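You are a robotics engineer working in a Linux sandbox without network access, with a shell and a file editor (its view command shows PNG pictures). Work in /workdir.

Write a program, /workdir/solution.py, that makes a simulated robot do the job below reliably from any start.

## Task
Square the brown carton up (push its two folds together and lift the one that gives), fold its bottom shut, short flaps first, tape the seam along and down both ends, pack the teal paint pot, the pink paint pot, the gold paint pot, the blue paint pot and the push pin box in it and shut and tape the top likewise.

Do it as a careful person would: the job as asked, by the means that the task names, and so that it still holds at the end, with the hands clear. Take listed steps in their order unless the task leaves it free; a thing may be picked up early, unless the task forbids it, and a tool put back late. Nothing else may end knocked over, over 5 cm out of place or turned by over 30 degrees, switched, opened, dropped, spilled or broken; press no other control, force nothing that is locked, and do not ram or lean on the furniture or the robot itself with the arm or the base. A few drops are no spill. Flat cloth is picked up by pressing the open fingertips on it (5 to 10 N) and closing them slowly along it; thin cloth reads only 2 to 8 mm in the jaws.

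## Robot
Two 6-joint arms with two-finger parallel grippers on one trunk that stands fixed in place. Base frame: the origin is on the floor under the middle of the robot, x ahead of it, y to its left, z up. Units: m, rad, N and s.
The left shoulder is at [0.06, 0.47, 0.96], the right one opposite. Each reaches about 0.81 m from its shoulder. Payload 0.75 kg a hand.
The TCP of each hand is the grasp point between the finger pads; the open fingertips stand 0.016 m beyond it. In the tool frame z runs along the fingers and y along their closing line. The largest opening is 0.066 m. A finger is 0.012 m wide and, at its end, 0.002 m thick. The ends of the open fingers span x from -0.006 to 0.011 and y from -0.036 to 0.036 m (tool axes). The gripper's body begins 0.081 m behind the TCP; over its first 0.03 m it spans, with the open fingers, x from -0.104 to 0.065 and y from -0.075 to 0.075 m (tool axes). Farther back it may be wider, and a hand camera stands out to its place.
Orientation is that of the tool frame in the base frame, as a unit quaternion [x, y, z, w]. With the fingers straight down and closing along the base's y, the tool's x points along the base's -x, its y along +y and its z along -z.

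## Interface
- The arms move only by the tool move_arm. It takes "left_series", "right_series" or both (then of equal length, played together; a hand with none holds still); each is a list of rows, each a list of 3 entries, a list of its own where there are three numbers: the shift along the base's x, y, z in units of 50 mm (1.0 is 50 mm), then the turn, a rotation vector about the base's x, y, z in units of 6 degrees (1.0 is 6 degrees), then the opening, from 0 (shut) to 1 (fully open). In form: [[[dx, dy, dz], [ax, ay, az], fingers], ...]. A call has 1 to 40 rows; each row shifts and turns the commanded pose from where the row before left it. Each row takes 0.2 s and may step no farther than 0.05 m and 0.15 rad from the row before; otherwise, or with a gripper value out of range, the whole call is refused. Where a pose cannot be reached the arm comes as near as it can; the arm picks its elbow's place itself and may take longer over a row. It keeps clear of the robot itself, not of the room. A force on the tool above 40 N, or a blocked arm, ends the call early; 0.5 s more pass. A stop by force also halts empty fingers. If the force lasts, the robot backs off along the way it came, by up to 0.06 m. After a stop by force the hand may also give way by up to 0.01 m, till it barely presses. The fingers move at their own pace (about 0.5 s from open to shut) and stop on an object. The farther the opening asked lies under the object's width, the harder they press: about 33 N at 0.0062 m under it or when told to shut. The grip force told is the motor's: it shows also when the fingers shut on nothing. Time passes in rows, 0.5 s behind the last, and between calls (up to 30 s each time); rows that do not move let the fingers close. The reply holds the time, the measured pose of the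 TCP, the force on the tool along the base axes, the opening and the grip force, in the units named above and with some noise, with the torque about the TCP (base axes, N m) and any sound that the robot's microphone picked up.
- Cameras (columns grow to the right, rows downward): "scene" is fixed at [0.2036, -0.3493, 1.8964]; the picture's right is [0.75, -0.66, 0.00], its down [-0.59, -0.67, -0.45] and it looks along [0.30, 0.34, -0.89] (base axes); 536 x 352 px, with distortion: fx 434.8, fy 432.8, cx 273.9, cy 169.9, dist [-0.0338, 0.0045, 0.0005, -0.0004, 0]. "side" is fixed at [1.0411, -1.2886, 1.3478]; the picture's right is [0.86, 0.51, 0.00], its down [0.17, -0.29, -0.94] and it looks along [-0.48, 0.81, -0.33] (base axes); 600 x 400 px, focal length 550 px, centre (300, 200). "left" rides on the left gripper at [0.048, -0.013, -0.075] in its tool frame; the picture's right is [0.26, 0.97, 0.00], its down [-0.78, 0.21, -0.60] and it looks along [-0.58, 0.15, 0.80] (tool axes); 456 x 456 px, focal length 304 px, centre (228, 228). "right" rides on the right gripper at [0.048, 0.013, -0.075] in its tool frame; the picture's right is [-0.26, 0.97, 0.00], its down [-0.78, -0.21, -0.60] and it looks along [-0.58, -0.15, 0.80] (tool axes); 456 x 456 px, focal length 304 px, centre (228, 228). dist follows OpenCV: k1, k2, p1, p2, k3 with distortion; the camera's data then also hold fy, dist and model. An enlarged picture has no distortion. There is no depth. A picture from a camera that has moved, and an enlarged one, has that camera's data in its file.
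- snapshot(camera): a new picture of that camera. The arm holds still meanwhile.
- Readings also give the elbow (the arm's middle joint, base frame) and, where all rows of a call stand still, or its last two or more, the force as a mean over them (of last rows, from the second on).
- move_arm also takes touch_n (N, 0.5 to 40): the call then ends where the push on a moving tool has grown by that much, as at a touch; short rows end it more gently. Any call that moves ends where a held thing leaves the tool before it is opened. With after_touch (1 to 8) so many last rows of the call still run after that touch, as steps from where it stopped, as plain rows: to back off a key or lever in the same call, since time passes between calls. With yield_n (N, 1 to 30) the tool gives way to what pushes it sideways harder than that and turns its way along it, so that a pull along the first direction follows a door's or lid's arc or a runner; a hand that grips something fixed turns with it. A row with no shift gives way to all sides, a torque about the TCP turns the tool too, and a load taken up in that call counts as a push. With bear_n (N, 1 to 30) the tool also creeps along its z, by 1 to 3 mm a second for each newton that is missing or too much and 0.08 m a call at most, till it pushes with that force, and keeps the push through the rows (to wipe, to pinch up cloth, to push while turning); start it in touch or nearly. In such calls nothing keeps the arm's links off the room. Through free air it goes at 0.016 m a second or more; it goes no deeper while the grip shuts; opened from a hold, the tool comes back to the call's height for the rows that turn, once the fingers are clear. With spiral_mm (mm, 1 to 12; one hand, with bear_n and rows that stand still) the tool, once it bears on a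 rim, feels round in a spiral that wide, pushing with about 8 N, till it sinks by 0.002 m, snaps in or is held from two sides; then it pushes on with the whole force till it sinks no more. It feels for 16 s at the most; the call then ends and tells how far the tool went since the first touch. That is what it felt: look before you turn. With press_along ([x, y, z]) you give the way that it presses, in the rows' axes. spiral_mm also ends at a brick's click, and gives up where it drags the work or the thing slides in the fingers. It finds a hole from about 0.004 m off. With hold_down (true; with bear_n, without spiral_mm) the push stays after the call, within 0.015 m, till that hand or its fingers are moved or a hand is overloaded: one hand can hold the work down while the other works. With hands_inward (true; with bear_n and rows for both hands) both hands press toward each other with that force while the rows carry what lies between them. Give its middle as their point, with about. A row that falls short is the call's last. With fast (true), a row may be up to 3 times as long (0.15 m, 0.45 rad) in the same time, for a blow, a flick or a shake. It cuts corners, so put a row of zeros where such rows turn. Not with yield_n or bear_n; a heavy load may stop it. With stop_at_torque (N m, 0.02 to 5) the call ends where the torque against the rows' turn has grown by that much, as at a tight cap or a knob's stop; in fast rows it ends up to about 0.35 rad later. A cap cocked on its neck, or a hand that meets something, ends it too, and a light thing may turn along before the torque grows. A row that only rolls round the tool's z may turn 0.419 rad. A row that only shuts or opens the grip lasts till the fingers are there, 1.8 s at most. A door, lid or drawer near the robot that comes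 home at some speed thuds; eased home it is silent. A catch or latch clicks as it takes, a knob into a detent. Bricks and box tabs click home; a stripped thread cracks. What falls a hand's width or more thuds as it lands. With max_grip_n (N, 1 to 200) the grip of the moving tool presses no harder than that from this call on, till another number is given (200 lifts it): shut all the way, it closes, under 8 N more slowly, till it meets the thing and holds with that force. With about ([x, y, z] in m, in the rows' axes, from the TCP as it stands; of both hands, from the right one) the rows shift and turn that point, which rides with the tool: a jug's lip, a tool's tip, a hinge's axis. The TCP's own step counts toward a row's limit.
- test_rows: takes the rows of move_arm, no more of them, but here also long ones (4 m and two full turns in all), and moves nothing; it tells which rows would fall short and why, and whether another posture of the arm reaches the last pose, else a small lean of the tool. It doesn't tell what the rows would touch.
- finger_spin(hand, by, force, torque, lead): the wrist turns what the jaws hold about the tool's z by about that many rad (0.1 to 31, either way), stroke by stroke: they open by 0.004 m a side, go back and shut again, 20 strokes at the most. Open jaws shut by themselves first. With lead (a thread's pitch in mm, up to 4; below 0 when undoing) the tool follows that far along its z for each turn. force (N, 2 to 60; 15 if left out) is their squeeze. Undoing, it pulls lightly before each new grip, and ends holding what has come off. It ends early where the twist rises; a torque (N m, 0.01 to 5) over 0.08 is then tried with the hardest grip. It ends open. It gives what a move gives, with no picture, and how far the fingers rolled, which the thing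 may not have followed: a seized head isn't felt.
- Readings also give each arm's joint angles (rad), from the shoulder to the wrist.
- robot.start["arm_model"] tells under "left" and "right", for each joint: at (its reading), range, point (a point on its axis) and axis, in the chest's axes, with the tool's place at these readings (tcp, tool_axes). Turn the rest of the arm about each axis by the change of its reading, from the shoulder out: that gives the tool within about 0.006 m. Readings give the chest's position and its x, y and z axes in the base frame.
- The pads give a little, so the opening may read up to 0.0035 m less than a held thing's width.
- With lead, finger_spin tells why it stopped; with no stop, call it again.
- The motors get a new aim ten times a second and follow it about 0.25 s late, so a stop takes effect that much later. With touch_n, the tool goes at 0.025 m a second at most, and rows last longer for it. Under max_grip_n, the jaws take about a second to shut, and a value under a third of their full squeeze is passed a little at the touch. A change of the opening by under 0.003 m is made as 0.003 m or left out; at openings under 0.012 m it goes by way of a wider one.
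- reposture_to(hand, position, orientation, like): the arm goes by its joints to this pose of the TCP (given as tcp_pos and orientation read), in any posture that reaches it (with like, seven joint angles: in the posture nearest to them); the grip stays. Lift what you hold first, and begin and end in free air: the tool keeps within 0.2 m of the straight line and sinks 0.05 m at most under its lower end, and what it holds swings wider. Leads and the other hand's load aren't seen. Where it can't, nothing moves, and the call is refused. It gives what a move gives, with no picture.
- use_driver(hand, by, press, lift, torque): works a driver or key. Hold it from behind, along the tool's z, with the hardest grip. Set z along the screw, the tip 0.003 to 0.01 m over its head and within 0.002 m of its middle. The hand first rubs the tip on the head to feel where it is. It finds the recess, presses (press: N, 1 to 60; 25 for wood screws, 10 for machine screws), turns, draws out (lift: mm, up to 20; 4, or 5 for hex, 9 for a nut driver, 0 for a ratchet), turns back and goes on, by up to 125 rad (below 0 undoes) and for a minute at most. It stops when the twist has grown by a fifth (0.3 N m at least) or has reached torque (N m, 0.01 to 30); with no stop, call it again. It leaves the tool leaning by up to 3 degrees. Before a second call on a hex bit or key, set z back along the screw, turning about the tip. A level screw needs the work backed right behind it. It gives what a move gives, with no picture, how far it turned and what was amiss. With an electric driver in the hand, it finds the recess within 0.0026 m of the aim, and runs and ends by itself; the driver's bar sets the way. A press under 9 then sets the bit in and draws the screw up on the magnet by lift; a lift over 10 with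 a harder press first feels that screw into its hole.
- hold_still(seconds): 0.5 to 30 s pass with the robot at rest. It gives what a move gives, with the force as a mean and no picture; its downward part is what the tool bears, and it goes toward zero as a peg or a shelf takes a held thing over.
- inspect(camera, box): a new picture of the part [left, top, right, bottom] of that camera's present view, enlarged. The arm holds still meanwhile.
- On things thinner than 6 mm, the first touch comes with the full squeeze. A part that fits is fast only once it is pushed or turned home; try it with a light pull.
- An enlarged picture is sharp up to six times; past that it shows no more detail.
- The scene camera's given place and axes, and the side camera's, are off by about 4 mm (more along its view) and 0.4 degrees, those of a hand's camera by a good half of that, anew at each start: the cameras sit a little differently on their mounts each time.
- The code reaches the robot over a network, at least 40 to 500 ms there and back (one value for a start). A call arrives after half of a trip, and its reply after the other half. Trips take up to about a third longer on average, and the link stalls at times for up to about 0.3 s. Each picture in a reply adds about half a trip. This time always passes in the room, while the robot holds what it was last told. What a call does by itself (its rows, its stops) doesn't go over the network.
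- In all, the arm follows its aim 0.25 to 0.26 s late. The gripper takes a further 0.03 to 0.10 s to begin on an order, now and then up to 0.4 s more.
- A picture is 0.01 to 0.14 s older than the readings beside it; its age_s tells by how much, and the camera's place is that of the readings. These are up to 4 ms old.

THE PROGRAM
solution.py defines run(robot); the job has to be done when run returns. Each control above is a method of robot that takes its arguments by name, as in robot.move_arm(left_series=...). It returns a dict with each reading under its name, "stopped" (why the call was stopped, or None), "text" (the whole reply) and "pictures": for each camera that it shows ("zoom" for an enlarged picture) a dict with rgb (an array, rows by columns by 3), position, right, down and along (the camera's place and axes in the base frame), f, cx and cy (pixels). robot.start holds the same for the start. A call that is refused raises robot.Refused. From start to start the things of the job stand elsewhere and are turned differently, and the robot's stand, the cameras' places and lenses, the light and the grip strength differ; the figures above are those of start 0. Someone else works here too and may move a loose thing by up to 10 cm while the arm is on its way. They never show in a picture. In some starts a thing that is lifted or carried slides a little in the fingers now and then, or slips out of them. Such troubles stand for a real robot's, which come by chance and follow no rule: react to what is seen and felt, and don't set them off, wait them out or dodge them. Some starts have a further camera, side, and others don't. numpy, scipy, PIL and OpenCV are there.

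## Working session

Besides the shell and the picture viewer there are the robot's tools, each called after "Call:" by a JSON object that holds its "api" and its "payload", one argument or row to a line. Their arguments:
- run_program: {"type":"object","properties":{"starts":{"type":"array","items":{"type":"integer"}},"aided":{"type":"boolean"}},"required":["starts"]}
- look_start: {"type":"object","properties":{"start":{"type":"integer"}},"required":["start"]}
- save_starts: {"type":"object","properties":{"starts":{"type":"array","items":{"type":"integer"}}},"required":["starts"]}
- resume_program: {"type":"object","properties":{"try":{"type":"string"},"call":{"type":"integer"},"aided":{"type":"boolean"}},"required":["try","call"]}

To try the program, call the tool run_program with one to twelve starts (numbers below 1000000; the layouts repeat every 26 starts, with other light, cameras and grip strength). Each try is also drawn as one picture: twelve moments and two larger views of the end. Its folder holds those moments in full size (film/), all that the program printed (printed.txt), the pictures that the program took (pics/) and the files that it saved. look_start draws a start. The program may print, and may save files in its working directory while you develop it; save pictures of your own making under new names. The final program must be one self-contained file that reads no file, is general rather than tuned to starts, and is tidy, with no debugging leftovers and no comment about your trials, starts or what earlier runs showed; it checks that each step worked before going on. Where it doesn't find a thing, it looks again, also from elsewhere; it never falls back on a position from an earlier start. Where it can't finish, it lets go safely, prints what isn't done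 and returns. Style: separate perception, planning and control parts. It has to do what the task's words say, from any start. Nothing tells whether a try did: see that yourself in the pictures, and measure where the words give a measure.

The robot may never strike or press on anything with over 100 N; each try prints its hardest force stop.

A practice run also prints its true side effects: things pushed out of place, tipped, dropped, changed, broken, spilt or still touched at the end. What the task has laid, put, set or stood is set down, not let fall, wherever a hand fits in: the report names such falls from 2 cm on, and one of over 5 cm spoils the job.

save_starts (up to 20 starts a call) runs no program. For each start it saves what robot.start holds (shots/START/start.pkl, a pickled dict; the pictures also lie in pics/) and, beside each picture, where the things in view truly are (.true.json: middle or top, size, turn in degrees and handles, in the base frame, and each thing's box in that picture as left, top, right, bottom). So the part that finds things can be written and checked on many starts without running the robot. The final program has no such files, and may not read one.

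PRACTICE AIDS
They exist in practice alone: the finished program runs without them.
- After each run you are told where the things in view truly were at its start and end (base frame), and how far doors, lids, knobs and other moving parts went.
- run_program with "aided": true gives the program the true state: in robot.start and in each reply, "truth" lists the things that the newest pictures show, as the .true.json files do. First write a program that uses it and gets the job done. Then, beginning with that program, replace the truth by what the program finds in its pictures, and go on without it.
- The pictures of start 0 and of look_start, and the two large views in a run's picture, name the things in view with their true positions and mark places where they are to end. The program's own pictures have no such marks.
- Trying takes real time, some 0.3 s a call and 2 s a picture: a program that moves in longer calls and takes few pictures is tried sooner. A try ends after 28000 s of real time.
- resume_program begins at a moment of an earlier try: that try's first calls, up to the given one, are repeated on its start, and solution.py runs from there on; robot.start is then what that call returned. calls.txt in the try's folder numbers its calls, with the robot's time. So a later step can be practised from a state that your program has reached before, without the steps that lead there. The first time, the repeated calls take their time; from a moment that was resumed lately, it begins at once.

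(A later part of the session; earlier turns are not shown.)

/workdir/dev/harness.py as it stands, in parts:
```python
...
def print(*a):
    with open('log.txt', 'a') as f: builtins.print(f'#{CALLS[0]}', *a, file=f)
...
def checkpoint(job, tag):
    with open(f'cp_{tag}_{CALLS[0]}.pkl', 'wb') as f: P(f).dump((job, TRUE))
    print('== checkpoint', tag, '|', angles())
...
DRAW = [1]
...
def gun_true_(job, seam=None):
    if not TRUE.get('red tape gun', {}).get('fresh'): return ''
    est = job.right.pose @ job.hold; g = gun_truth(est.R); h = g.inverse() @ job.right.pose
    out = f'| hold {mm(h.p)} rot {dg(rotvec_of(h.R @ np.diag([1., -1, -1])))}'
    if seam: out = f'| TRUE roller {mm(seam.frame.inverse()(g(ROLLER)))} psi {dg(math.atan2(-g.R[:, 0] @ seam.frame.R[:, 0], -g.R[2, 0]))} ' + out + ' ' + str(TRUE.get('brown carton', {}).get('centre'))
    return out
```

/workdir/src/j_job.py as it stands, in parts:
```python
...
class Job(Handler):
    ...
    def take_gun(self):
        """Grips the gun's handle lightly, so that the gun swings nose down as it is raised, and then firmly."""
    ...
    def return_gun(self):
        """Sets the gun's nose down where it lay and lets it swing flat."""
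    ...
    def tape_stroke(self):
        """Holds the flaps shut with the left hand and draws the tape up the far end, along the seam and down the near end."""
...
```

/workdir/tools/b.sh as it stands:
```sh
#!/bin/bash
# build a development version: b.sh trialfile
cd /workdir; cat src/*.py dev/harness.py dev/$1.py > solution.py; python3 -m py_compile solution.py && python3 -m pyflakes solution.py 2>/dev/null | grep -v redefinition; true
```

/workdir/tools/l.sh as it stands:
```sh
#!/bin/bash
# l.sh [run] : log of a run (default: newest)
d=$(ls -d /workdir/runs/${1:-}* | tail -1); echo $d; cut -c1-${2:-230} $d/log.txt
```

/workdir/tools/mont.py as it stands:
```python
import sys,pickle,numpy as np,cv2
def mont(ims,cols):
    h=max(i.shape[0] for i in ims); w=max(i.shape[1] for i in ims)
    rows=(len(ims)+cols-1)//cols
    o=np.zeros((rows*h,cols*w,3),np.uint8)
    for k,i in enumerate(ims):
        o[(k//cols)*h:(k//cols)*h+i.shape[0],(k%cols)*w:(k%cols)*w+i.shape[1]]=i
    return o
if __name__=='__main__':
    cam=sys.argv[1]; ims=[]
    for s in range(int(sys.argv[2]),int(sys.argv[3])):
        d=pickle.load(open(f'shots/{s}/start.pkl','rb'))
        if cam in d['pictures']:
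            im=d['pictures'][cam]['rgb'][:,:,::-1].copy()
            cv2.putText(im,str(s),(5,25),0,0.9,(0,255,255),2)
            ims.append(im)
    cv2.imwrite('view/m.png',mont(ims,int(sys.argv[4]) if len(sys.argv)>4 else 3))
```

```bash
cd /workdir; cat src/c_vision.py src/d_finding.py; cat tools/dry2.py tools/dry_extra.py
```

```text
# ======================================================================================
# Perception: pictures, and fitting models to their edges
# ======================================================================================

TABLE_RGB = vec(0.505, 0.563, 0.636)
DARK = 0.13                         # darker pixels tell nothing
COLOURS = {  # hue, how far it may stray, least and most saturation, least brightness
    "card": (33, 14, 0.24, 0.85, 0.10), "tape": (29, 12, 0.53, 1.0, 0.15), "red": (2, 12, 0.40, 1.0, 0.18),
    "hub": (3, 12, 0.42, 1.0, 0.18), "teal": (183, 16, 0.45, 1.0, 0.25), "pink": (330, 20, 0.33, 1.0, 0.30),
    "gold": (47, 13, 0.50, 1.0, 0.35), "blue": (214, 14, 0.47, 1.0, 0.25), "purple": (275, 38, 0.14, 1.0, 0.12),
    "table": (213, 25, 0.11, 0.42, 0.15), "print": (35, 30, 0.0, 0.9, 0.15), "paper": (0, 200, -1, 0.11, 0.3)}


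def likeness(rgb, colour):
    """How much pixels (RGB, 0 to 1) look like a named colour, from 0 to 1."""
    hue, stray, palest, deepest, darkest = COLOURS[colour]
    hsv = cv2.cvtColor(np.float32(rgb).reshape(-1, 1, 3), cv2.COLOR_RGB2HSV).reshape(rgb.shape)
    off = np.abs((hsv[..., 0] - hue + 180) % 360 - 180)
    margins = ((stray - off) / 6, (hsv[..., 1] - palest) / 0.08, (deepest - hsv[..., 1]) / 0.08 + (deepest == 1),
               (hsv[..., 2] - darkest) / 0.05)
    like = np.clip(np.minimum.reduce(margins) + 0.5, 0, 1)
    return np.maximum(like, likeness(rgb, "paper")) if colour == "print" else like


class View:
    """A picture with its camera (x right, y down, z ahead), and the balls of the robot that hide parts of it.

    `wobble` tells how far the camera may be turned from the pose that is given.
    """

    def __init__(self, picture, pose, hiding=(np.zeros((0, 3)), np.zeros(0)), gain=1.0, wobble=0.0):
        self.rgb = cv2.GaussianBlur(np.float32(picture["rgb"] / 255 * gain), (0, 0), 0.8)
        self.pose, self.hiding, self.wobble = pose, hiding, wobble
        self.focal, self.centre = picture["f"], vec(picture["cx"], picture["cy"]) - 0.5
        self.size = vec(*self.rgb.shape[1::-1])

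    def project(self, points, pose=None):
        """Pixel places and depths."""
        local = (pose or self.pose).inverse()(points)
        return self.centre + self.focal * local[..., :2] / np.maximum(local[..., 2:], 1e-4), local[..., 2]

    def rays(self, pixels, pose=None):
        flat = (np.asarray(pixels, float) - self.centre) / self.focal
        return np.concatenate([flat, np.ones_like(flat[..., :1])], -1) @ (pose or self.pose).R.T

    def at_height(self, pixels, z):
        rays = self.rays(pixels)
        return self.pose.p + rays * (z - self.pose.p[2]) / rays[..., 2:]

    def colours_at(self, pixels):
        grid = np.float32(pixels).reshape(-1, pixels.shape[-2], 2)
        return cv2.remap(self.rgb, grid, None, cv2.INTER_LINEAR).reshape(pixels.shape[:-1] + (3,))

    def shows(self, points, pose=None, border=3):
        """Which points lie in the picture and are not hidden by the robot."""
        pixels, depth = self.project(points, pose)
        seen = (depth > 0.02) & np.all((pixels > border) & (pixels < self.size - 1 - border), -1)
        way, balls = self.rays(pixels) * depth[..., None], self.hiding[0] - self.pose.p
        length = np.linalg.norm(way, axis=-1, keepdims=True)
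        along = (way / length) @ balls.T
        aside = (balls ** 2).sum(-1) - along ** 2
        return seen & ~np.any((along > 0) & (along < length) & (aside < self.hiding[1] ** 2), -1)


def prism_edges(corners):
    """The edges of a prism of half height 1 over a polygon: their ends and the normals of the faces beside them."""
    following = np.roll(corners, -1, 0)
    sides = np.c_[following[:, 1] - corners[:, 1], corners[:, 0] - following[:, 0], np.zeros(len(corners))]
    edges = []
    for a, b, side, before in zip(corners, following, sides, np.roll(sides, 1, 0)):
        edges += [((*a, z), (*b, z), side, UP * z) for z in (-1, 1)] + [((*a, -1), (*a, 1), side, before)]
    return np.array(edges, float).transpose(1, 0, 2)


CUBOID_EDGES = prism_edges(np.array([(1, 1), (-1, 1), (-1, -1), (1, -1)]))
DRUM_EDGES = prism_edges(np.array([(math.cos(a), math.sin(a)) for a in np.arange(32) * np.pi / 16]))


class Outline:
    """Points on the visible outlines of coloured boxes, each with the way out of its box in the picture."""

    def __init__(self, view, camera, boxes, spacing=9.0):
        found = [self.of_box(view, camera, box, spacing) + (i,) for i, box in enumerate(boxes.list) if box.colour]
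        local, along = (np.vstack([f[k] for f in found]) for k in (0, 1))
        index = np.concatenate([np.full(len(f[0]), f[2]) for f in found])
        points = np.einsum("nij,nj->ni", boxes.R[index], local) + boxes.p[index]
        outward = np.cross(along, points - camera.p)
        outward *= np.sign(np.einsum("ni,ni->n", outward, points - boxes.p[index]))[:, None]
        normal = (outward @ camera.R)[:, :2]
        normal /= np.linalg.norm(normal, axis=1, keepdims=True) + 1e-12
        pixels, depth = view.project(points, camera)
        hidden = boxes.pierced(camera.p, points)
        hidden[np.arange(len(index)), index] = np.inf
        keep = view.shows(points, camera) & ((1 - hidden.min(1)) * depth < 0.001)
        beyond = boxes.pierced(camera.p, camera.p + view.rays(pixels + 2.5 * normal, camera) * depth[:, None])
        behind, step = beyond.argmin(1), (beyond.min(1) - 1) * depth
        colours = np.array([box.colour or "" for box in boxes.list])
        inner = np.isfinite(step) & (colours[behind] == colours[index])
        faces = np.einsum("bij,bj->bi", boxes.R, np.eye(3)[boxes.half.argmin(1)])
        flush = np.abs(np.einsum("ni,ni->n", faces[behind], faces[index])) > 0.9
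        keep &= ~(inner & flush & (step < 0.012))
        keep &= view.colours_at(pixels + 3 * normal).max(-1) > DARK
        self.local, self.index, self.normal, self.inner = local[keep], index[keep], normal[keep], inner[keep]
        self.pixels, self.depth, self.colour = pixels[keep], depth[keep], colours[index[keep]]

    @staticmethod
    def of_box(view, camera, box, spacing):
        a, b, one, other = DRUM_EDGES if box.drum else CUBOID_EDGES
        eye = box.pose.inverse()(camera.p) / box.half
        rim = (((eye - a) * one).sum(1) > 0) != (((eye - a) * other).sum(1) > 0)
        a, b = a[rim] * box.half, b[rim] * box.half
        step = max(spacing * np.linalg.norm(box.pose.p - camera.p) / view.focal, 0.003)
        counts = np.maximum(np.round(np.linalg.norm(b - a, axis=1) / step).astype(int), int(box.drum))
        edge = np.repeat(np.arange(len(a)), counts)
        share = (np.arange(len(edge)) - np.repeat(np.cumsum(counts) - counts, counts) + 0.5) / counts[edge]
        return a[edge] + (b - a)[edge] * share[:, None], (b - a)[edge] @ box.pose.R.T

    def points(self, boxes):
        return np.einsum("nij,nj->ni", boxes.R[self.index], self.local) + boxes.p[self.index]

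    def search(self, view, reach):
        """The likeliest edge within `reach` pixels of each point: how far outward it lies, and how clear it is."""
        offsets = np.arange(-math.ceil(reach.max()) - 4, math.ceil(reach.max()) + 5)
        along = self.normal[:, ::-1] * (-1, 1)
        line = self.pixels[:, None] + offsets[:, None] * self.normal[:, None]
        profile = sum(view.colours_at(line + k * along[:, None]) for k in (-2, 0, 2)) / 3
        like = np.zeros(profile.shape[:2])
        for colour in set(self.colour):
            like[self.colour == colour] = likeness(profile[self.colour == colour], colour)
        change = np.linalg.norm(profile[:, 2:] - profile[:, :-2], axis=-1)[:, 2:-2]
        inside, outside = like[:, :-6], like[:, 6:]
        brightness = profile.max(-1)
        fits = np.where(self.inner[:, None], inside * outside, inside * (1 - outside) * (brightness[:, 6:] > DARK))
        clear = fits * np.minimum(change / (0.25 * brightness[:, 3:-3] + 0.02), 1 + change)
        offsets = offsets[3:-3]
        inside_picture = np.all((line[:, 3:-3] > 3) & (line[:, 3:-3] < view.size - 4), -1)
        peak = (change[:, 1:-1] >= change[:, :-2]) & (change[:, 1:-1] > change[:, 2:]) & inside_picture[:, 1:-1]
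        near = np.exp(-(offsets[1:-1] / reach[:, None]) ** 2) * (np.abs(offsets[1:-1]) <= reach[:, None])
        score = peak * clear[:, 1:-1] * near
        rows, best = np.arange(len(score)), score.argmax(1) + 1
        low, top, high = (change[rows, best + k] for k in (-1, 0, 1))
        shift = np.clip(0.5 * (high - low) / (2 * top - low - high + 1e-9), -0.5, 0.5)
        return offsets[best] + shift, np.minimum(clear[rows, best], 1) * (score.max(1) > 0.05)


class Fit:
    """The numbers of a model that make its outline lie on the edges in some views.

    `model(x)` gives the boxes and the pose of each view's camera; `spread` tells how far each number may be off.
    """

    def __init__(self, views, model, guess, spread, rounds=7):
        guess, spread = np.array(guess, float), np.array(spread, float)
        self.x, doubt = guess.copy(), np.diag(spread ** 2)
        for _ in range(rounds):
            slopes, offsets, clear, widths, grain, inner = self.measure(views, model, spread, doubt)
            self.seen = len(offsets)
            step = np.zeros(len(guess))
            for narrowing in (1.0, 0.6, 0.35, 0.2, 0.12, 0.0):
                scale = np.maximum(widths * narrowing, 0.8 * grain)
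                weight = clear * np.where(inner, 0.3, 1) / (1 + ((offsets - slopes @ step) / scale) ** 2) ** 2 / scale ** 2
                self.knowledge = slopes.T @ (slopes * weight[:, None]) / 6
                step = np.linalg.solve(self.knowledge + np.diag(spread ** -2.0),
                                       slopes.T @ (weight * offsets) / 6 + (guess - self.x) / spread ** 2)
            self.x += step
            self.doubt = np.linalg.inv(self.knowledge + np.diag(spread ** -2.0))
            doubt = doubt * 0.3 + self.doubt
        close = (np.abs(offsets - slopes @ step) < 2 * grain) & (clear > 0.15)
        self.matched = int(close.sum())
        self.share = float(close[~inner].sum() / max((~inner).sum(), 1))

    def measure(self, views, model, spread, doubt):
        boxes, cameras = model(self.x)
        nudged = [model(self.x + nudge) for nudge in np.diag(spread * 1e-3)]
        columns = [(np.zeros((0, len(spread))), *np.zeros((4, 0)), np.zeros(0, bool))]
        for k, view in enumerate(views):
            outline = Outline(view, cameras[k], boxes)
            if not len(outline.index):
                continue
            moved = np.array([view.project(outline.points(b), c[k])[0] - outline.pixels for b, c in nudged])
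            slopes = np.einsum("pni,ni->np", moved, outline.normal) / (spread * 1e-3)
            grain = np.clip(0.001 * view.focal / outline.depth, 1, 8)
            widths = np.clip(np.sqrt(np.einsum("np,pq,nq->n", slopes, doubt, slopes)), 1.5 * grain, 35)
            columns.append((slopes, *outline.search(view, 2 * widths + 1), widths, grain, outline.inner))
        return (np.concatenate(column) for column in zip(*columns))


# ======================================================================================
# Perception: finding and measuring things
# ======================================================================================

def level_grid(low, high, z, cell):
    x, y = np.meshgrid(*(np.arange(a, b + cell / 2, cell) for a, b in zip(low, high)), indexing="ij")
    return np.stack([x, y, np.full_like(x, z)], -1)


def white_balance(view):
    """The gains that give the table top its true colour in a camera's pictures, if this one shows enough of it."""
    points = level_grid((0.3, -0.5), (0.7, 0.5), USUAL_TABLE, 0.01)
    rgb = view.colours_at(view.project(points)[0])
    hue, saturation, brightness = np.moveaxis(cv2.cvtColor(rgb, cv2.COLOR_RGB2HSV), -1, 0)
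    bluish = view.shows(points) & (np.abs(hue - 210) < 40) & (saturation > 0.04) & (saturation < 0.55) & (brightness > 0.25)
    return TABLE_RGB / np.median(rgb[bluish], 0) if bluish.sum() > 60 else None


def best_match(view, thing, middle, reach, angles):
    """The thing, slid to within reach (x, y) of a middle and turned by one of the angles, that best matches a picture.

    Also gives how well the poorest of its colours matches, from 0 to 1.
    """
    thing = thing.slid(*(middle - thing.pose.p[:2]), 0)
    boxes = Boxes(thing.boxes())
    z = np.mean([box.pose.p[2] + np.abs(box.pose.R[2]) @ box.half / 2 for box in boxes.list if box.colour])
    size = (np.linalg.norm(boxes.p - thing.pose.p, axis=1) + np.linalg.norm(boxes.half, axis=1)).max()
    cell = max(0.003, size / 45)
    edge = cell * math.ceil(size / cell + 6)
    patch, field = (level_grid(middle - half, middle + half, z, cell) for half in (edge, edge + reach))
    rgb = view.colours_at(view.project(field)[0])
    likes = {colour: likeness(rgb, colour) for colour in {box.colour for box in boxes.list} - {None}}
    trials = []
    for angle in angles:
        boxes = Boxes(thing.slid(0, 0, angle).boxes())
        hits = boxes.pierced(view.pose.p, patch)
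        anything = np.isfinite(hits.min(-1))
        matches = []
        for colour, like in likes.items():
            inside = anything & np.array([box.colour == colour for box in boxes.list])[hits.argmin(-1)]
            rim = (cv2.dilate(np.uint8(inside), np.ones((9, 9), np.uint8)) > 0) & ~anything
            stencil = np.float32(inside / max(inside.sum(), 1) - rim / max(rim.sum(), 1))
            matches.append(cv2.matchTemplate(like, stencil, cv2.TM_CCORR))
        total = sum(matches)
        at = np.unravel_index(total.argmax(), total.shape)
        trials.append((total[at], thing.slid(*(cell * vec(*at) - reach), angle), min(float(match[at]) for match in matches)))
    return max(trials, key=lambda trial: trial[0])[1:]


def locate(view, thing, middle, reach, angles):
    """Like best_match; the search is repeated close by, as a thing's look depends on its place."""
    thing, _ = best_match(view, thing, vec(*middle), vec(*reach), angles)
    thing, _ = best_match(view, thing, thing.pose.p[:2], vec(0.06, 0.06), vec(*angles) - angles[len(angles) // 2])
    return best_match(view, thing, thing.pose.p[:2], vec(0.02, 0.02), (0, -0.04, 0.04)[:len(angles)])


def measure(views, thing, around, slips, corner=0.0, flaps=None):
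    """Fits a thing to pictures. The last three tell how far its pose, its corner and some of its flaps may be off.

    Gives the thing and its Fit. The boxes `around` may hide parts of it.
    """
    flaps = flaps or {}
    plain = [Box(box.name, box.pose, box.half, None, box.drum) for box in around]
    parts = [np.ones(len(slips)), [corner] * (corner > 0), list(flaps.values())] + [[view.wobble] * 3 * (view.wobble > 0) for view in views]

    def varied(x):
        shares, bend, folds, *turns = np.split(x, np.cumsum([len(part) for part in parts])[:-1])
        pose = thing.pose.moved(shares @ slips)
        cameras = [view.pose.turned(by) if len(by) else view.pose for view, by in zip(views, turns)]
        if thing.name != CARTON:
            return thing.changed(pose), cameras
        return thing.changed(pose, thing.corner + bend.sum(), {flap: thing.flaps[flap] + by for flap, by in zip(flaps, folds)}), cameras

    def model(x):
        moved, cameras = varied(x)
        return Boxes(moved.boxes() + plain), cameras

    spread = np.concatenate(parts)
    fit = Fit(views, model, np.zeros(len(spread)), spread)
    return varied(fit.x)[0], fit


def bare_table(view, spots):
    """Which of some spots have table top all round them."""
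    points = spots[:, None] + level_grid((-0.04, -0.04), (0.04, 0.04), 0, 0.01).reshape(-1, 3)
    like = likeness(view.colours_at(view.project(points)[0]), "table")
    return (like * view.shows(points)).mean(1) > 0.75


def calibrate(carton, table, scene, shots):
    """Fits the flat carton, the table's height and the errors of the scene camera and of both arms to pictures.

    Each shot is a hand's view with that hand, its joint readings and the camera's pose in the tool frame.
    """
    front = carton.wall_frame("front")

    def parts(x):
        return flat_carton(*x[:4]), x[3], x[4:10], {"left": Linkage("left", x[10:25]), "right": Linkage("right", x[25:40])}

    def model(x):
        flat, _, scene_error, linkages = parts(x)
        cameras = [linkages[hand].pose(q) @ mount.moved(linkages[hand].camera_error) for _, hand, q, mount in shots]
        return Boxes(flat.boxes()), [scene.pose.moved(scene_error)] + cameras

    fit = Fit([scene] + [shot[0] for shot in shots], model, np.r_[front.p[:2], front.yaw, table, np.zeros(36)],
              np.r_[0.012, 0.012, 0.03, 0.01, [0.004] * 3, [0.007] * 3, Linkage.DOUBT, Linkage.DOUBT], rounds=11)
    return parts(fit.x), fit
"""kinematic dry run: dry2.py 'layouts' step step ..."""
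exec(open('/workdir/tools/dv.py').read())
import traceback
START=pickle.load(open('/workdir/shots/20/start.pkl','rb'))
class Fake:
    start=START; Refused=KeyError
STAT={}
def play(self,tracks,pushes=None,**o):
    job=JOB[0]; STAT['calls']=STAT.get('calls',0)+1; STAT['rows']=STAT.get('rows',0)+len(next(iter(tracks.values())))
    Q={a:np.array(tracks[a]) if a in tracks else a.goal[None] for a in job.arms}
    for arm,t in tracks.items():
        t=np.array(t); arm.goal=arm.q=t[-1]; arm.push=(pushes or {}).get(arm,arm.push)
        STAT['m'+arm.hand[0]]=min(STAT.get('m'+arm.hand[0],9),joint_margin(t).min())
        arm.width=arm.opening if arm.opening>0 else WIDTH(arm)
        B=job.world.boxes(); m,r=arm.linkage.balls(t,arm.width,arm.load); d=(Boxes(B).distance(m)-r[:,None]).min(0)
        nf=FINGER_BALLS+len(arm.load)
        for k,b in enumerate(B):
            n=b.name if b.name in job.world.things or b.name in('deck','table') else 'carton'
            own=n=='table' or n=='carton' or (n!='deck' and np.linalg.norm(job.world[n].pose.p-job.world[n].pose.p*0-arm.pose.p)<(.2 if n==GUN else .09)) or n==HELD.get(arm)
            if n=='carton' and not CARTON_TOO[0]: continue
            g=d[nf:,k].min() if own else d[:,k].min(); key=arm.hand[0]+':'+n[:4]
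            if g<.012: STAT[key]=min(STAT.get(key,9),g)
    g=ball_gap(*(a.linkage.balls(Q[a],a.width,a.load) for a in job.arms)).min()
    if g<.02: STAT['arms']=min(STAT.get('arms',9),g)
HELD={}; CARTON_TOO=[False]
def WIDTH(arm):
    job=JOB[0]
    if arm in HELD and (len(arm.load) or HELD[arm]==GUN and arm.width==.022): return .022 if HELD[arm]==GUN else .05
    for n in ITEMS:
        if np.linalg.norm(job.world[n].pose.p+UP*.03-arm.pose.p)<.02: HELD[arm]=n; return .05
    if GUN in job.world.things and np.linalg.norm(job.world[GUN].pose((-.046,-.018,-.014))-arm.pose.p)<.03: HELD[arm]=GUN; return .022
    return .003
Rig.play=play; Rig.wait=lambda s,t:None; Rig.anchor=lambda s:None
Rig.hand_view=lambda s,a:None; Rig.scene_view=lambda s,*a:None
bare_table=lambda v,s:np.ones(len(s),bool)
Worker.look_again=lambda s,name,*a,**k:s.world[name]
JOB=[None]
if os.path.exists('tools/dry_extra.py'): exec(open('tools/dry_extra.py').read())
def dry(s,steps):
    job=JOB[0]=Job(Fake()); job.world=layout(s); job.park(); out=f'{s:2d}'
    for st in steps:
        STAT.clear(); t0=time.time(); quiet=st.startswith('_'); st=st.lstrip('_')
        try: eval('job.'+st+('' if '(' in st else '()'),{**globals(),'job':job})
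        except Trouble as e: out+=f' | {st} TROUBLE {e}'; break
        if not quiet: out+=f' | {st[:9]} {time.time()-t0:.0f}s '+' '.join(f'{k} {v:.2f}' if k in('ml','mr') else f'{k} {v}' if k in ('calls','rows') else f'{k} {v*1e3:.0f}' for k,v in STAT.items() if k!='rows')
    print(out); return job
if __name__=='__main__':
    for s in (LAYOUTS if sys.argv[1]=='all' else eval(sys.argv[1]+',')): dry(s,sys.argv[2:])
side_=side=lambda *a,**k:None; angles_=lambda:''; TRUE={}; mm=dg=lambda v:''
import builtins
def print(*a):
    if a and a[0] not in ('','z','span'): builtins.print(*a)
def stood(job,corner=34): job.world.put(standing_carton(*STAND_PLACE,.74,rad(corner)))
def upright(job,place=None):
    place=place or WORK_PLACE
    job.world.put(Carton(Pose.on_level(*place[:2],.74+LONG_HINGE+BOARD/2,place[2])@Pose(R=turn_about(0,np.pi)),np.pi/2,{(w,e):np.pi/2*(e==BOTTOM) for w in WALLS for e in (1,-1)}))
Job.stood=stood; Job.upright=upright
def flaps(job,**k): job.world.put(job.carton.changed(flaps={(w,job.carton.upper_end):rad(a) for w,a in k.items()}))
def at(job,place): job.world.put(standing_carton(*place,.74))
Job.flaps=flaps; Job.at=at
_p=print
def print(*a):
    if a and not isinstance(a[0],int): _p(*a)
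gun_true_=lambda *a:''
Job.look_at_gun=lambda s,*a:None
def print(*a):
    if a and not isinstance(a[0],int) and a[0] not in ('tape','cut') and a[-1] is not None: _p(*a)
def both(job): job.take_gun(); job.tape_stroke(); job.return_gun()
Job.both=both
```

```bash
cd /workdir; cat > dev/t6.py <<'E'
RESUME=('092_start4','long')
def trial(job):
    DRAW[0]=1
    job.take_gun(); print(gun_true_(job)); checkpoint(job,'gun')
    job.tape_stroke(); checkpoint(job,'taped')
    job.return_gun(); checkpoint(job,'returned')
E
tools/b.sh t6; ls runs | tail -3
```

```text
090_start4
091_start4
092_start4
```

Call:
{"api": "resume_program", "payload": {
  "try": "092_start4",
  "call": 270,
  "aided": true
}}

```text
start 4: the program ran to its end; ended at 834 s after 93 calls; force stops 0; side effects: kit carton back bottom is still touched; kit carton front bottom is still touched; kit gun is still touched; picture: runs/093_start4/film.png
truly, at the start (base frame, m): brown carton middle [0.463, 0.092, 0.742], turned -93.0 degrees; teal paint pot middle [0.59, 0.215, 0.76], turned -79.0 degrees; brown carton inside top [0.421, 0.095, 0.818], turned -93.0 degrees; pink paint pot middle [0.61, 0.322, 0.76], turned -102.0 degrees; gold paint pot middle [0.499, -0.312, 0.76], turned -84.0 degrees; blue paint pot middle [0.743, -0.344, 0.76], turned -105.0 degrees; push pin box middle [0.463, 0.29, 0.757], turned -90.0 degrees; brown carton left bottom flap middle [0.382, 0.127, 0.748], turned to 0.0 degrees (shut 90.0, open 0.0); brown carton back bottom flap middle [0.369, -0.053, 0.751], turned to 0.0 degrees (shut 90.0, open 0.0); brown carton front bottom flap middle [0.377, 0.097, 0.742], turned to 0.0 degrees (shut 90.0, open 0.0); brown carton left wall middle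 [0.464, 0.123, 0.748], turned to 2.0 degrees (shut 90.0, open 0.0); brown carton back wall middle [0.455, -0.057, 0.751], turned to 178.0 degrees (shut 90.0, open 0.0); brown carton left top flap middle [0.547, 0.118, 0.748], turned to 0.0 degrees (shut 90.0, open 0.0); brown carton front top flap middle [0.549, 0.088, 0.742], turned to 0.0 degrees (shut 90.0, open 0.0); brown carton back top flap middle [0.542, -0.062, 0.751], turned to 0.0 degrees (shut 90.0, open 0.0)
truly, at the end (base frame, m): brown carton middle [0.373, -0.118, 0.864], turned -32.0 degrees; teal paint pot middle [0.331, 0.354, 0.76], turned -79.0 degrees; brown carton inside top [0.414, -0.054, 0.906], turned -32.0 degrees; pink paint pot middle [0.61, 0.322, 0.76], turned -102.0 degrees; gold paint pot middle [0.499, -0.312, 0.76], turned -84.0 degrees; blue paint pot middle [0.743, -0.344, 0.76], turned -105.0 degrees; push pin box middle [0.454, 0.403, 0.757], turned -55.0 degrees; brown carton left bottom flap middle [0.357, -0.018, 0.908], turned to 90.0 degrees (shut 90.0, open 0.0); brown carton back bottom flap middle [0.438, -0.023, 0.912], turned to 90.3 degrees (shut 90.0, open 0.0); brown carton front bottom flap middle [0.393, -0.086, 0.912], turned to 90.3 degrees (shut 90.0, open 0.0); brown carton left wall middle [0.325, 0.003, 0.864], turned to 88.6 degrees (shut 90.0, open 0.0); red tape gun middle [0.546, -0.148, 1.031], turned -81.0 degrees; brown carton back wall middle [0.458, 0.01, 0.864], turned to 91.4 degrees (shut 90.0, open 0.0); brown carton right bottom flap middle [0.474, -0.091, 0.908], turned to 90.0 degrees (shut 90.0, open 0.0); brown carton left top flap middle [0.325, 0.003, 0.781], turned to -0.9 degrees (shut 90.0, open 0.0); brown carton back top flap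 middle [0.458, 0.009, 0.778], turned to 1.2 degrees (shut 90.0, open 0.0)
truly, parts that move: brown carton left bottom flap turns from 90 (shut) to 0 (open) degrees: 0 at the start, 0 to 102 on the way, 90 at the end; brown carton back bottom flap turns from 90 (shut) to 0 (open) degrees: 0 at the start, -6.8 to 90.3 on the way, 90.3 at the end; brown carton front bottom flap turns from 90 (shut) to 0 (open) degrees: 0 at the start, -0.4 to 90.3 on the way, 90.3 at the end; brown carton left wall turns from 90 (shut) to 0 (open) degrees: 2 at the start, 2 to 90 on the way, 88.6 at the end; brown carton back wall turns from 90 (shut) to 0 (open) degrees: 178 at the start, 90 to 178 on the way, 91.4 at the end; brown carton left top flap turns from 90 (shut) to 0 (open) degrees: 0 at the start, -1.2 to 0 on the way, -0.9 at the end; brown carton front top flap turns from 90 (shut) to 0 (open) degrees: 0 at the start, -0.1 to 6 on the way, 1 at the end; brown carton back top flap turns from 90 (shut) to 0 (open) degrees: 0 at the start, -1 to 1.3 on the way, 1.2 at the end
```

```bash
cd /workdir; tools/l.sh "" 220
```

```text
/workdir/runs/093_start4
#273    measure share 0.91 of 104 EST tape gun 501.6 -474.6 768.8 yaw 3.4 TRUE ([0.505, -0.478, 0.769], 4.0, 0, True)
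#284    measure share 0.51 of 99 EST tape gun 560.8 -468.1 924.5 yaw 4.3 TRUE ([0.57, -0.474, 0.917], 4.0, 42, True)
#284 | hold -55.7 -11.5 -20.4 rot 5.0 -41.8 -2.0
#284 == checkpoint gun | TRUE bB=46 fB=53 lB=88 lW=89 rB=88 rW=89
#290    measure share 0.82 of 267 EST corner 87.3 bB=43 fT=1 fB=51 lB=84 rB=90 front 370.2 -113.6 863.8 yaw -32.7 | TRUE bB=46 fB=53 fT=2 lB=88 lT=-1 lW=89 rB=88 front ([0.373, -0.119, 0.864], -33.0, 90)
#297    measure share 0.95 of 174 EST corner 87.9 bB=90 fT=1 fB=90 lB=90 rB=90 front 371.4 -114.2 863.8 yaw -32.4 | TRUE bB=90 fB=90 lB=90 lT=-1 lW=89 rB=90 front ([0.373, -0.119, 0.864], -32.0, 90)
#299    measure share 0.51 of 71 EST tape gun 592.1 -168.7 1024.6 yaw 70.8 TRUE ([0.598, -0.172, 1.015], -56.0, 89, True)
#303 tape -175.9 105.8 3.6 -48.7 2.0 -0.0 19.4 | TRUE roller 125.6 -4.7 -61.9 psi -2.5 | hold -57.3 -20.1 -25.7 rot 5.6 -41.2 -6.8 [0.373, -0.119, 0.864]
#304     move_arm ['heard: rip'] None
#304 tape -157.6 105.3 3.7 -30.4 1.6 -1.1 19.7 | TRUE roller 124.4 -5.5 -42.9 psi -2.5 | hold -56.7 -19.2 -25.9 rot 7.1 -41.1 -7.0 [0.373, -0.119, 0.864]
#305     move_arm ['heard: rip'] None
#305 tape -139.7 104.9 2.1 -12.5 1.2 -1.7 19.7 | TRUE roller 126.2 -8.7 -25.3 psi -3.2 | hold -57.1 -19.6 -25.8 rot 5.8 -40.5 -7.3 [0.373, -0.119, 0.864]
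#306     move_arm ['heard: rip'] None
#306 tape -104.8 104.8 0.1 9.0 0.1 -1.7 19.7 | TRUE roller 125.9 -10.2 -3.3 psi -3.2 | hold -56.6 -19.6 -25.6 rot 6.0 -40.6 -7.3 [0.373, -0.119, 0.864]
#307 tape -137.6 105.6 -15.5 -10.4 0.9 3.1 19.4 | TRUE roller 124.9 -24.7 -21.6 psi -4.5 | hold -56.7 -20.5 -25.4 rot 5.2 -41.1 -6.3 [0.373, -0.119, 0.864]
#308 tape -103.7 103.7 7.9 7.3 -1.2 0.7 19.7 | TRUE roller 125.2 -2.2 -4.9 psi -3.8 | hold -56.8 -20.3 -25.7 rot 5.9 -40.5 -7.1 [0.373, -0.119, 0.864]
#309 tape -135.5 106.1 -10.0 -8.3 -0.3 3.8 19.4 | TRUE roller 125.7 -24.1 -20.7 psi -4.8 | hold -58.6 -19.0 -26.4 rot 8.2 -40.3 -7.3 [0.373, -0.119, 0.864]
#310 tape -103.9 103.9 6.4 7.2 -1.9 1.9 19.7 | TRUE roller 124.9 -4.0 -4.9 psi -3.8 | hold -56.6 -19.5 -26.2 rot 6.4 -40.7 -7.3 [0.373, -0.119, 0.864]
#311 tape -133.3 107.2 -8.2 -6.1 -1.0 4.0 19.4 | TRUE roller 124.5 -17.9 -18.7 psi -4.2 | hold -58.3 -21.1 -25.5 rot 4.3 -40.9 -5.3 [0.373, -0.119, 0.864]
#312 tape -103.7 103.7 5.8 7.1 -2.2 2.3 19.7 | TRUE roller 125.3 -2.6 -5.1 psi -4.1 | hold -56.6 -20.9 -25.5 rot 4.2 -40.9 -6.6 [0.373, -0.118, 0.864]
#313 tape -135.1 108.4 -9.3 -7.9 -1.1 4.0 19.4 | TRUE roller 125.3 -18.8 -19.8 psi -4.3 | hold -57.6 -20.8 -25.7 rot 4.1 -41.0 -5.2 [0.373, -0.118, 0.864]
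#314 tape -104.3 104.3 7.6 5.5 -2.3 1.8 19.7 | TRUE roller 125.2 -3.0 -7.9 psi -3.8 | hold -57.8 -19.3 -26.0 rot 6.5 -40.6 -7.3 [0.373, -0.118, 0.864]
#315 tape -134.2 108.7 -10.5 -6.9 -1.2 4.0 19.2 | TRUE roller 126.7 -24.4 -19.5 psi -4.5 | hold -58.8 -18.8 -25.9 rot 7.5 -40.2 -6.8 [0.373, -0.118, 0.864]
#316 tape -104.4 104.4 6.4 5.3 -2.2 2.1 19.7 | TRUE roller 125.7 -6.8 -9.0 psi -4.1 | hold -59.0 -18.3 -26.5 rot 7.3 -40.1 -7.8 [0.373, -0.118, 0.864]
#317 tape -134.3 110.1 -9.9 -7.0 -1.0 4.0 19.2 | TRUE roller 127.3 -23.7 -19.5 psi -4.4 | hold -58.7 -18.8 -26.2 rot 7.8 -40.4 -6.6 [0.373, -0.118, 0.864]
#318 tape -104.3 104.3 6.4 6.0 -2.2 2.1 19.4 | TRUE roller 125.9 -8.5 -7.9 psi -4.0 | hold -58.6 -17.5 -26.8 rot 9.6 -39.9 -8.6 [0.373, -0.118, 0.864]
#319 tape -134.0 109.2 -9.2 -6.8 -1.1 4.0 19.2 | TRUE roller 127.3 -23.9 -20.5 psi -4.4 | hold -60.0 -19.4 -26.7 rot 7.5 -40.2 -6.6 [0.373, -0.118, 0.864]
#320 tape -103.7 103.7 7.0 6.2 -2.2 1.9 19.4 | TRUE roller 126.1 -7.2 -9.0 psi -4.2 | hold -60.1 -18.9 -26.8 rot 7.5 -39.9 -7.9 [0.373, -0.118, 0.864]
#321 tape -135.1 109.3 -9.3 -7.9 -1.0 4.0 19.2 | TRUE roller 128.2 -25.3 -21.5 psi -4.7 | hold -60.1 -18.4 -27.1 rot 9.3 -40.2 -7.5 [0.373, -0.118, 0.864]
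#322 tape -103.0 103.0 5.5 4.9 -2.2 2.4 19.4 | TRUE roller 124.4 -7.8 -9.7 psi -3.7 | hold -59.6 -20.0 -27.0 rot 6.5 -40.1 -7.1 [0.373, -0.118, 0.864]
#323 tape -133.9 107.2 -8.1 -6.6 -1.1 4.0 19.2 | TRUE roller 126.5 -23.8 -21.9 psi -5.0 | hold -61.6 -18.9 -26.5 rot 6.8 -39.8 -6.9 [0.373, -0.118, 0.864]
#324 tape -103.3 103.3 6.4 5.8 -2.2 2.1 19.4 | TRUE roller 124.3 -7.9 -8.7 psi -3.7 | hold -59.4 -19.4 -27.7 rot 6.6 -40.0 -7.2 [0.373, -0.118, 0.864]
#325 tape -134.3 107.2 -8.4 -7.1 -1.1 4.0 19.2 | TRUE roller 124.9 -24.4 -21.4 psi -4.3 | hold -60.7 -18.6 -27.2 rot 8.0 -40.1 -6.8 [0.373, -0.118, 0.864]
#326 tape -103.4 103.4 7.5 6.6 -2.4 1.8 19.4 | TRUE roller 125.2 -7.9 -9.0 psi -4.2 | hold -60.7 -18.6 -27.5 rot 7.6 -39.8 -7.8 [0.373, -0.118, 0.864]
#327 tape -135.7 108.4 -10.9 -8.4 -1.3 4.0 19.2 | TRUE roller 126.4 -24.8 -22.7 psi -4.6 | hold -60.5 -19.5 -26.8 rot 5.9 -40.3 -6.2 [0.373, -0.118, 0.864]
#328 tape -103.5 103.5 6.5 4.3 -2.4 2.1 19.4 | TRUE roller 124.3 -8.3 -11.6 psi -3.7 | hold -61.0 -19.4 -27.8 rot 6.7 -40.0 -7.1 [0.373, -0.118, 0.864]
#329 tape -135.5 110.3 -10.2 -8.2 -1.1 4.0 19.2 | TRUE roller 129.2 -25.7 -23.0 psi -5.1 | hold -61.2 -19.0 -26.8 rot 6.8 -40.0 -6.8 [0.373, -0.118, 0.864]
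#330 tape -103.0 103.0 6.7 4.8 -2.3 2.0 19.4 | TRUE roller 124.7 -6.6 -10.9 psi -3.9 | hold -60.6 -20.3 -27.2 rot 4.4 -40.0 -6.7 [0.373, -0.118, 0.864]
#331 tape -133.5 108.8 -10.7 -6.2 -1.1 4.0 19.2 | TRUE roller 127.5 -25.9 -21.8 psi -5.0 | hold -62.0 -18.7 -26.6 rot 7.0 -40.1 -6.8 [0.373, -0.118, 0.864]
#332 tape -102.3 102.3 5.7 7.8 -2.4 2.3 19.4 | TRUE roller 125.3 -8.9 -10.1 psi -4.3 | hold -62.9 -20.0 -27.2 rot 5.9 -39.7 -7.4 [0.373, -0.118, 0.864]
#333 tape -132.7 105.8 -8.8 -5.4 -1.4 4.0 19.2 | TRUE roller 123.8 -24.1 -20.7 psi -4.6 | hold -61.8 -19.8 -27.2 rot 5.8 -40.1 -6.0 [0.373, -0.118, 0.864]
#334 tape -103.3 103.3 6.9 7.6 -2.6 1.9 19.2 | TRUE roller 125.7 -9.2 -9.9 psi -4.1 | hold -62.6 -18.6 -27.8 rot 7.8 -39.6 -7.9 [0.373, -0.118, 0.864]
#335 tape -134.7 107.8 -9.8 -7.5 -1.5 4.0 19.0 | TRUE roller 126.8 -25.5 -23.6 psi -4.5 | hold -62.7 -20.6 -27.3 rot 5.9 -40.0 -6.1 [0.373, -0.118, 0.864]
#336 tape -102.7 102.7 6.0 5.3 -2.6 2.2 19.2 | TRUE roller 124.8 -11.9 -11.7 psi -4.1 | hold -62.5 -18.3 -28.0 rot 8.0 -39.3 -7.9 [0.373, -0.118, 0.864]
#337 tape -134.7 108.1 -10.3 -7.5 -1.5 4.0 19.0 | TRUE roller 125.3 -25.4 -23.6 psi -4.5 | hold -62.5 -19.2 -27.1 rot 6.2 -40.2 -6.0 [0.373, -0.118, 0.864]
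#338 tape -102.5 102.5 7.1 5.0 -2.5 1.9 19.2 | TRUE roller 124.5 -7.2 -12.8 psi -3.9 | hold -62.8 -20.6 -27.4 rot 5.0 -39.8 -6.7 [0.373, -0.118, 0.864]
#339 tape -133.7 109.5 -10.0 -6.5 -1.2 4.0 19.0 | TRUE roller 127.7 -30.5 -23.2 psi -4.7 | hold -64.0 -17.3 -27.9 rot 9.7 -39.3 -7.5 [0.373, -0.118, 0.864]
#340 tape -102.6 102.6 5.2 5.7 -2.2 2.5 19.2 | TRUE roller 124.5 -13.1 -10.7 psi -4.1 | hold -61.9 -17.9 -28.2 rot 8.0 -39.3 -8.0 [0.373, -0.118, 0.864]
#341 tape -133.2 106.0 -7.8 -5.9 -1.2 4.0 19.0 | TRUE roller 123.7 -23.7 -23.7 psi -4.6 | hold -64.4 -19.9 -27.2 rot 5.4 -39.8 -5.7 [0.373, -0.118, 0.864]
#342 tape -103.1 103.1 6.2 6.7 -2.3 2.2 19.2 | TRUE roller 125.3 -12.5 -11.7 psi -4.1 | hold -64.0 -18.3 -28.2 rot 8.1 -39.1 -7.9 [0.373, -0.118, 0.864]
#343 tape -134.2 107.7 -9.4 -6.9 -1.2 4.0 19.0 | TRUE roller 124.9 -24.9 -24.5 psi -4.1 | hold -64.2 -21.1 -27.6 rot 4.8 -40.0 -5.1 [0.373, -0.118, 0.864]
#344 tape -102.4 102.4 6.2 5.1 -2.2 2.1 19.2 | TRUE roller 125.3 -12.7 -12.7 psi -4.1 | hold -63.5 -19.0 -28.8 rot 7.8 -39.1 -7.8 [0.373, -0.118, 0.864]
#345 tape -134.7 105.3 -8.9 -7.4 -1.3 4.0 19.0 | TRUE roller 123.8 -25.2 -24.5 psi -4.4 | hold -63.7 -20.1 -27.5 rot 5.9 -39.9 -6.0 [0.373, -0.118, 0.864]
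#346 tape -103.0 103.0 6.3 4.3 -2.2 2.1 19.2 | TRUE roller 125.2 -13.1 -13.7 psi -4.1 | hold -63.6 -18.4 -28.8 rot 8.3 -39.1 -7.9 [0.373, -0.118, 0.864]
#347 tape -134.1 105.1 -7.6 -6.8 -1.3 4.0 19.0 | TRUE roller 122.8 -24.0 -25.4 psi -4.0 | hold -65.3 -21.0 -27.7 rot 4.7 -39.8 -5.3 [0.373, -0.118, 0.864]
#348 tape -102.0 102.0 6.2 4.7 -2.2 2.2 19.2 | TRUE roller 125.2 -13.1 -14.7 psi -4.1 | hold -65.0 -18.9 -28.4 rot 8.2 -39.0 -8.0 [0.373, -0.118, 0.864]
#349 tape -135.0 105.6 -8.8 -7.7 -1.2 4.0 18.7 | TRUE roller 123.6 -27.6 -24.5 psi -4.7 | hold -64.0 -19.4 -28.0 rot 5.8 -39.3 -6.0 [0.373, -0.118, 0.864]
#350 tape -102.8 102.8 5.8 4.9 -2.3 2.3 19.0 | TRUE roller 125.2 -13.2 -14.6 psi -4.1 | hold -65.1 -18.4 -28.4 rot 8.3 -39.1 -7.9 [0.373, -0.118, 0.864]
#351 tape -134.3 106.8 -9.3 -7.1 -1.3 4.0 18.7 | TRUE roller 126.8 -29.9 -25.4 psi -4.8 | hold -65.6 -18.8 -28.4 rot 7.5 -39.2 -7.1 [0.373, -0.118, 0.864]
#352 tape -102.1 102.1 5.7 5.4 -2.3 2.3 19.2 | TRUE roller 123.6 -13.3 -14.4 psi -3.6 | hold -65.5 -19.5 -28.9 rot 7.1 -39.2 -7.1 [0.373, -0.118, 0.864]
#353 tape -135.9 105.5 -10.0 -8.6 -1.3 4.0 18.7 | TRUE roller 122.3 -26.6 -27.4 psi -4.1 | hold -65.5 -20.4 -28.0 rot 4.8 -39.9 -5.2 [0.373, -0.118, 0.864]
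#354 tape -102.6 102.6 6.0 3.3 -2.3 2.2 19.2 | TRUE roller 123.9 -11.7 -16.6 psi -3.9 | hold -65.6 -20.1 -28.2 rot 4.8 -39.1 -6.5 [0.373, -0.118, 0.864]
#355 tape -134.9 106.9 -8.1 -7.6 -1.2 4.0 18.7 | TRUE roller 124.4 -26.1 -27.5 psi -4.4 | hold -66.8 -19.4 -28.2 rot 6.2 -39.7 -5.9 [0.373, -0.118, 0.864]
#356 tape -102.9 102.9 6.8 4.4 -2.2 2.0 19.0 | TRUE roller 123.9 -12.0 -15.4 psi -3.6 | hold -65.5 -18.9 -28.3 rot 6.9 -39.1 -7.1 [0.373, -0.118, 0.864]
#357 tape -134.5 106.6 -9.9 -7.2 -1.2 4.0 18.7 | TRUE roller 125.4 -30.4 -27.2 psi -4.4 | hold -67.3 -19.6 -28.4 rot 6.6 -39.2 -6.3 [0.373, -0.118, 0.864]
#358 tape -102.6 102.6 7.4 5.6 -2.3 1.8 19.0 | TRUE roller 125.2 -13.2 -15.6 psi -4.1 | hold -66.9 -18.2 -29.0 rot 8.3 -38.8 -7.9 [0.373, -0.118, 0.864]
#359 tape -134.6 107.8 -10.8 -7.4 -1.2 4.0 18.7 | TRUE roller 126.0 -31.1 -27.2 psi -4.4 | hold -67.2 -19.4 -28.7 rot 6.3 -39.3 -6.1 [0.373, -0.118, 0.864]
#360 tape -102.1 102.1 7.5 5.4 -2.3 1.8 19.2 | TRUE roller 123.1 -12.3 -15.4 psi -3.7 | hold -66.6 -19.1 -29.0 rot 7.0 -39.0 -7.0 [0.373, -0.118, 0.864]
#361 tape -134.7 105.6 -9.5 -7.5 -1.3 4.0 18.7 | TRUE roller 123.3 -30.5 -28.0 psi -4.2 | hold -68.0 -18.7 -28.6 rot 8.1 -39.2 -6.5 [0.373, -0.118, 0.864]
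#362 tape -102.5 102.5 5.2 4.7 -2.3 2.5 19.0 | TRUE roller 125.6 -14.1 -16.8 psi -4.2 | hold -67.3 -19.5 -28.8 rot 6.3 -39.0 -7.4 [0.373, -0.118, 0.864]
#363     move_arm ['heard: rip'] None
#363 Traceback (most recent call last):
  File "solution.py", line 2029, in run
    try: trial(job)
         ~~~~~^^^^^
  File "solution.py", line 2051, in trial
    job.tape_stroke(); checkpoint(job,'taped')
    ~~~~~~~~~~~~~~~^^
  File "solution.py", line 1926, in tape_stroke
    self.roll_tape(seam, Seam.CAUGHT)
    ~~~~~~~~~~~~~~^^^^^^^^^^^^^^^^^^^
  File "solution.py", line 1905, in roll_tape
    raise Trouble("the gun sticks")
<run_path>.Trouble: the gun sticks

#363 end, cpu 1.9 TRUE bB=90 bT=1 fB=90 lB=90 lW=89 rB=90
```

```bash
cd /workdir; cat tools/z.py; python3 tools/z.py 093 'fit_2[89]*tape*.png' 2 1
```

```text
import sys; sys.path.insert(0,'tools')
from mont import mont
import cv2,glob
# usage: z.py run pattern cols [scale] [from] [to]
run=sorted(glob.glob(f'runs/{sys.argv[1]}*'))[-1]
f=sorted(glob.glob(run+'/'+sys.argv[2]))
sc=float(sys.argv[4]) if len(sys.argv)>4 else 1
if len(sys.argv)>6: f=f[int(sys.argv[5]):int(sys.argv[6])]
elif len(sys.argv)>5: f=f[int(sys.argv[5]):]
print([x.split('/')[-1] for x in f])
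ims=[]
for x in f:
    im=cv2.resize(cv2.imread(x),None,fx=sc,fy=sc,interpolation=cv2.INTER_AREA)
    cv2.putText(im,x.split('/')[-1][:-4],(3,14),0,0.5,(0,255,255),1)
    ims.append(im)
import numpy as np
if not ims: ims=[np.zeros((20,20,3),"uint8")]
cv2.imwrite('view/m.png',mont(ims,int(sys.argv[3])))
['fit_284_tape0.png', 'fit_284_tape1.png', 'fit_299_tape0.png', 'fit_299_tape1.png']
```

View /workdir/view/m.png

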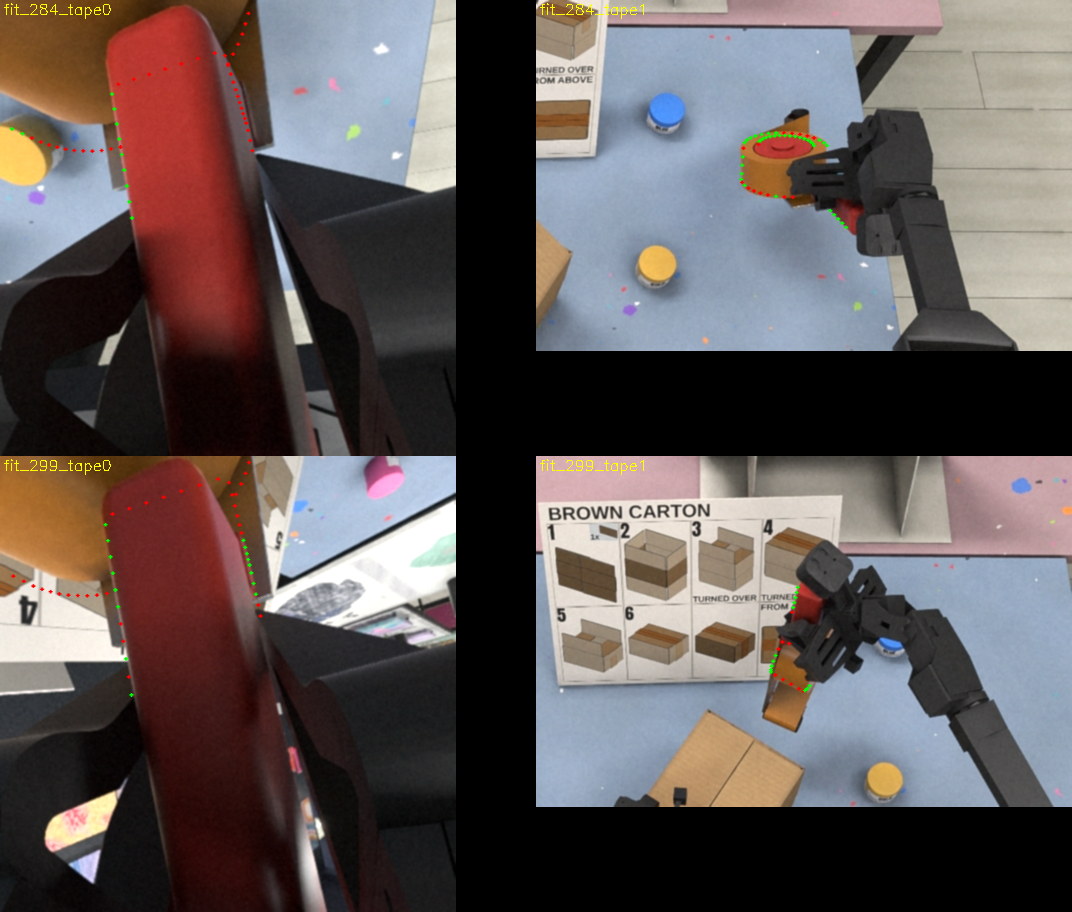

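```bash
cd /workdir; ls runs/093_start4/pics/*.png | tail -12 | xargs -n1 basename | tr '\n' ' '; python3 tools/z.py 093 'pics/*.png' 3 0.9 -6
```

```text
321_zoom.png 324_right.png 335_right.png 336_zoom.png 342_left.png 343_zoom.png 349_left.png 350_zoom.png 351_right.png 352_zoom.png 356_zoom.png ['343_zoom.png', '349_left.png', '350_zoom.png', '351_right.png', '352_zoom.png', '356_zoom.png']
```

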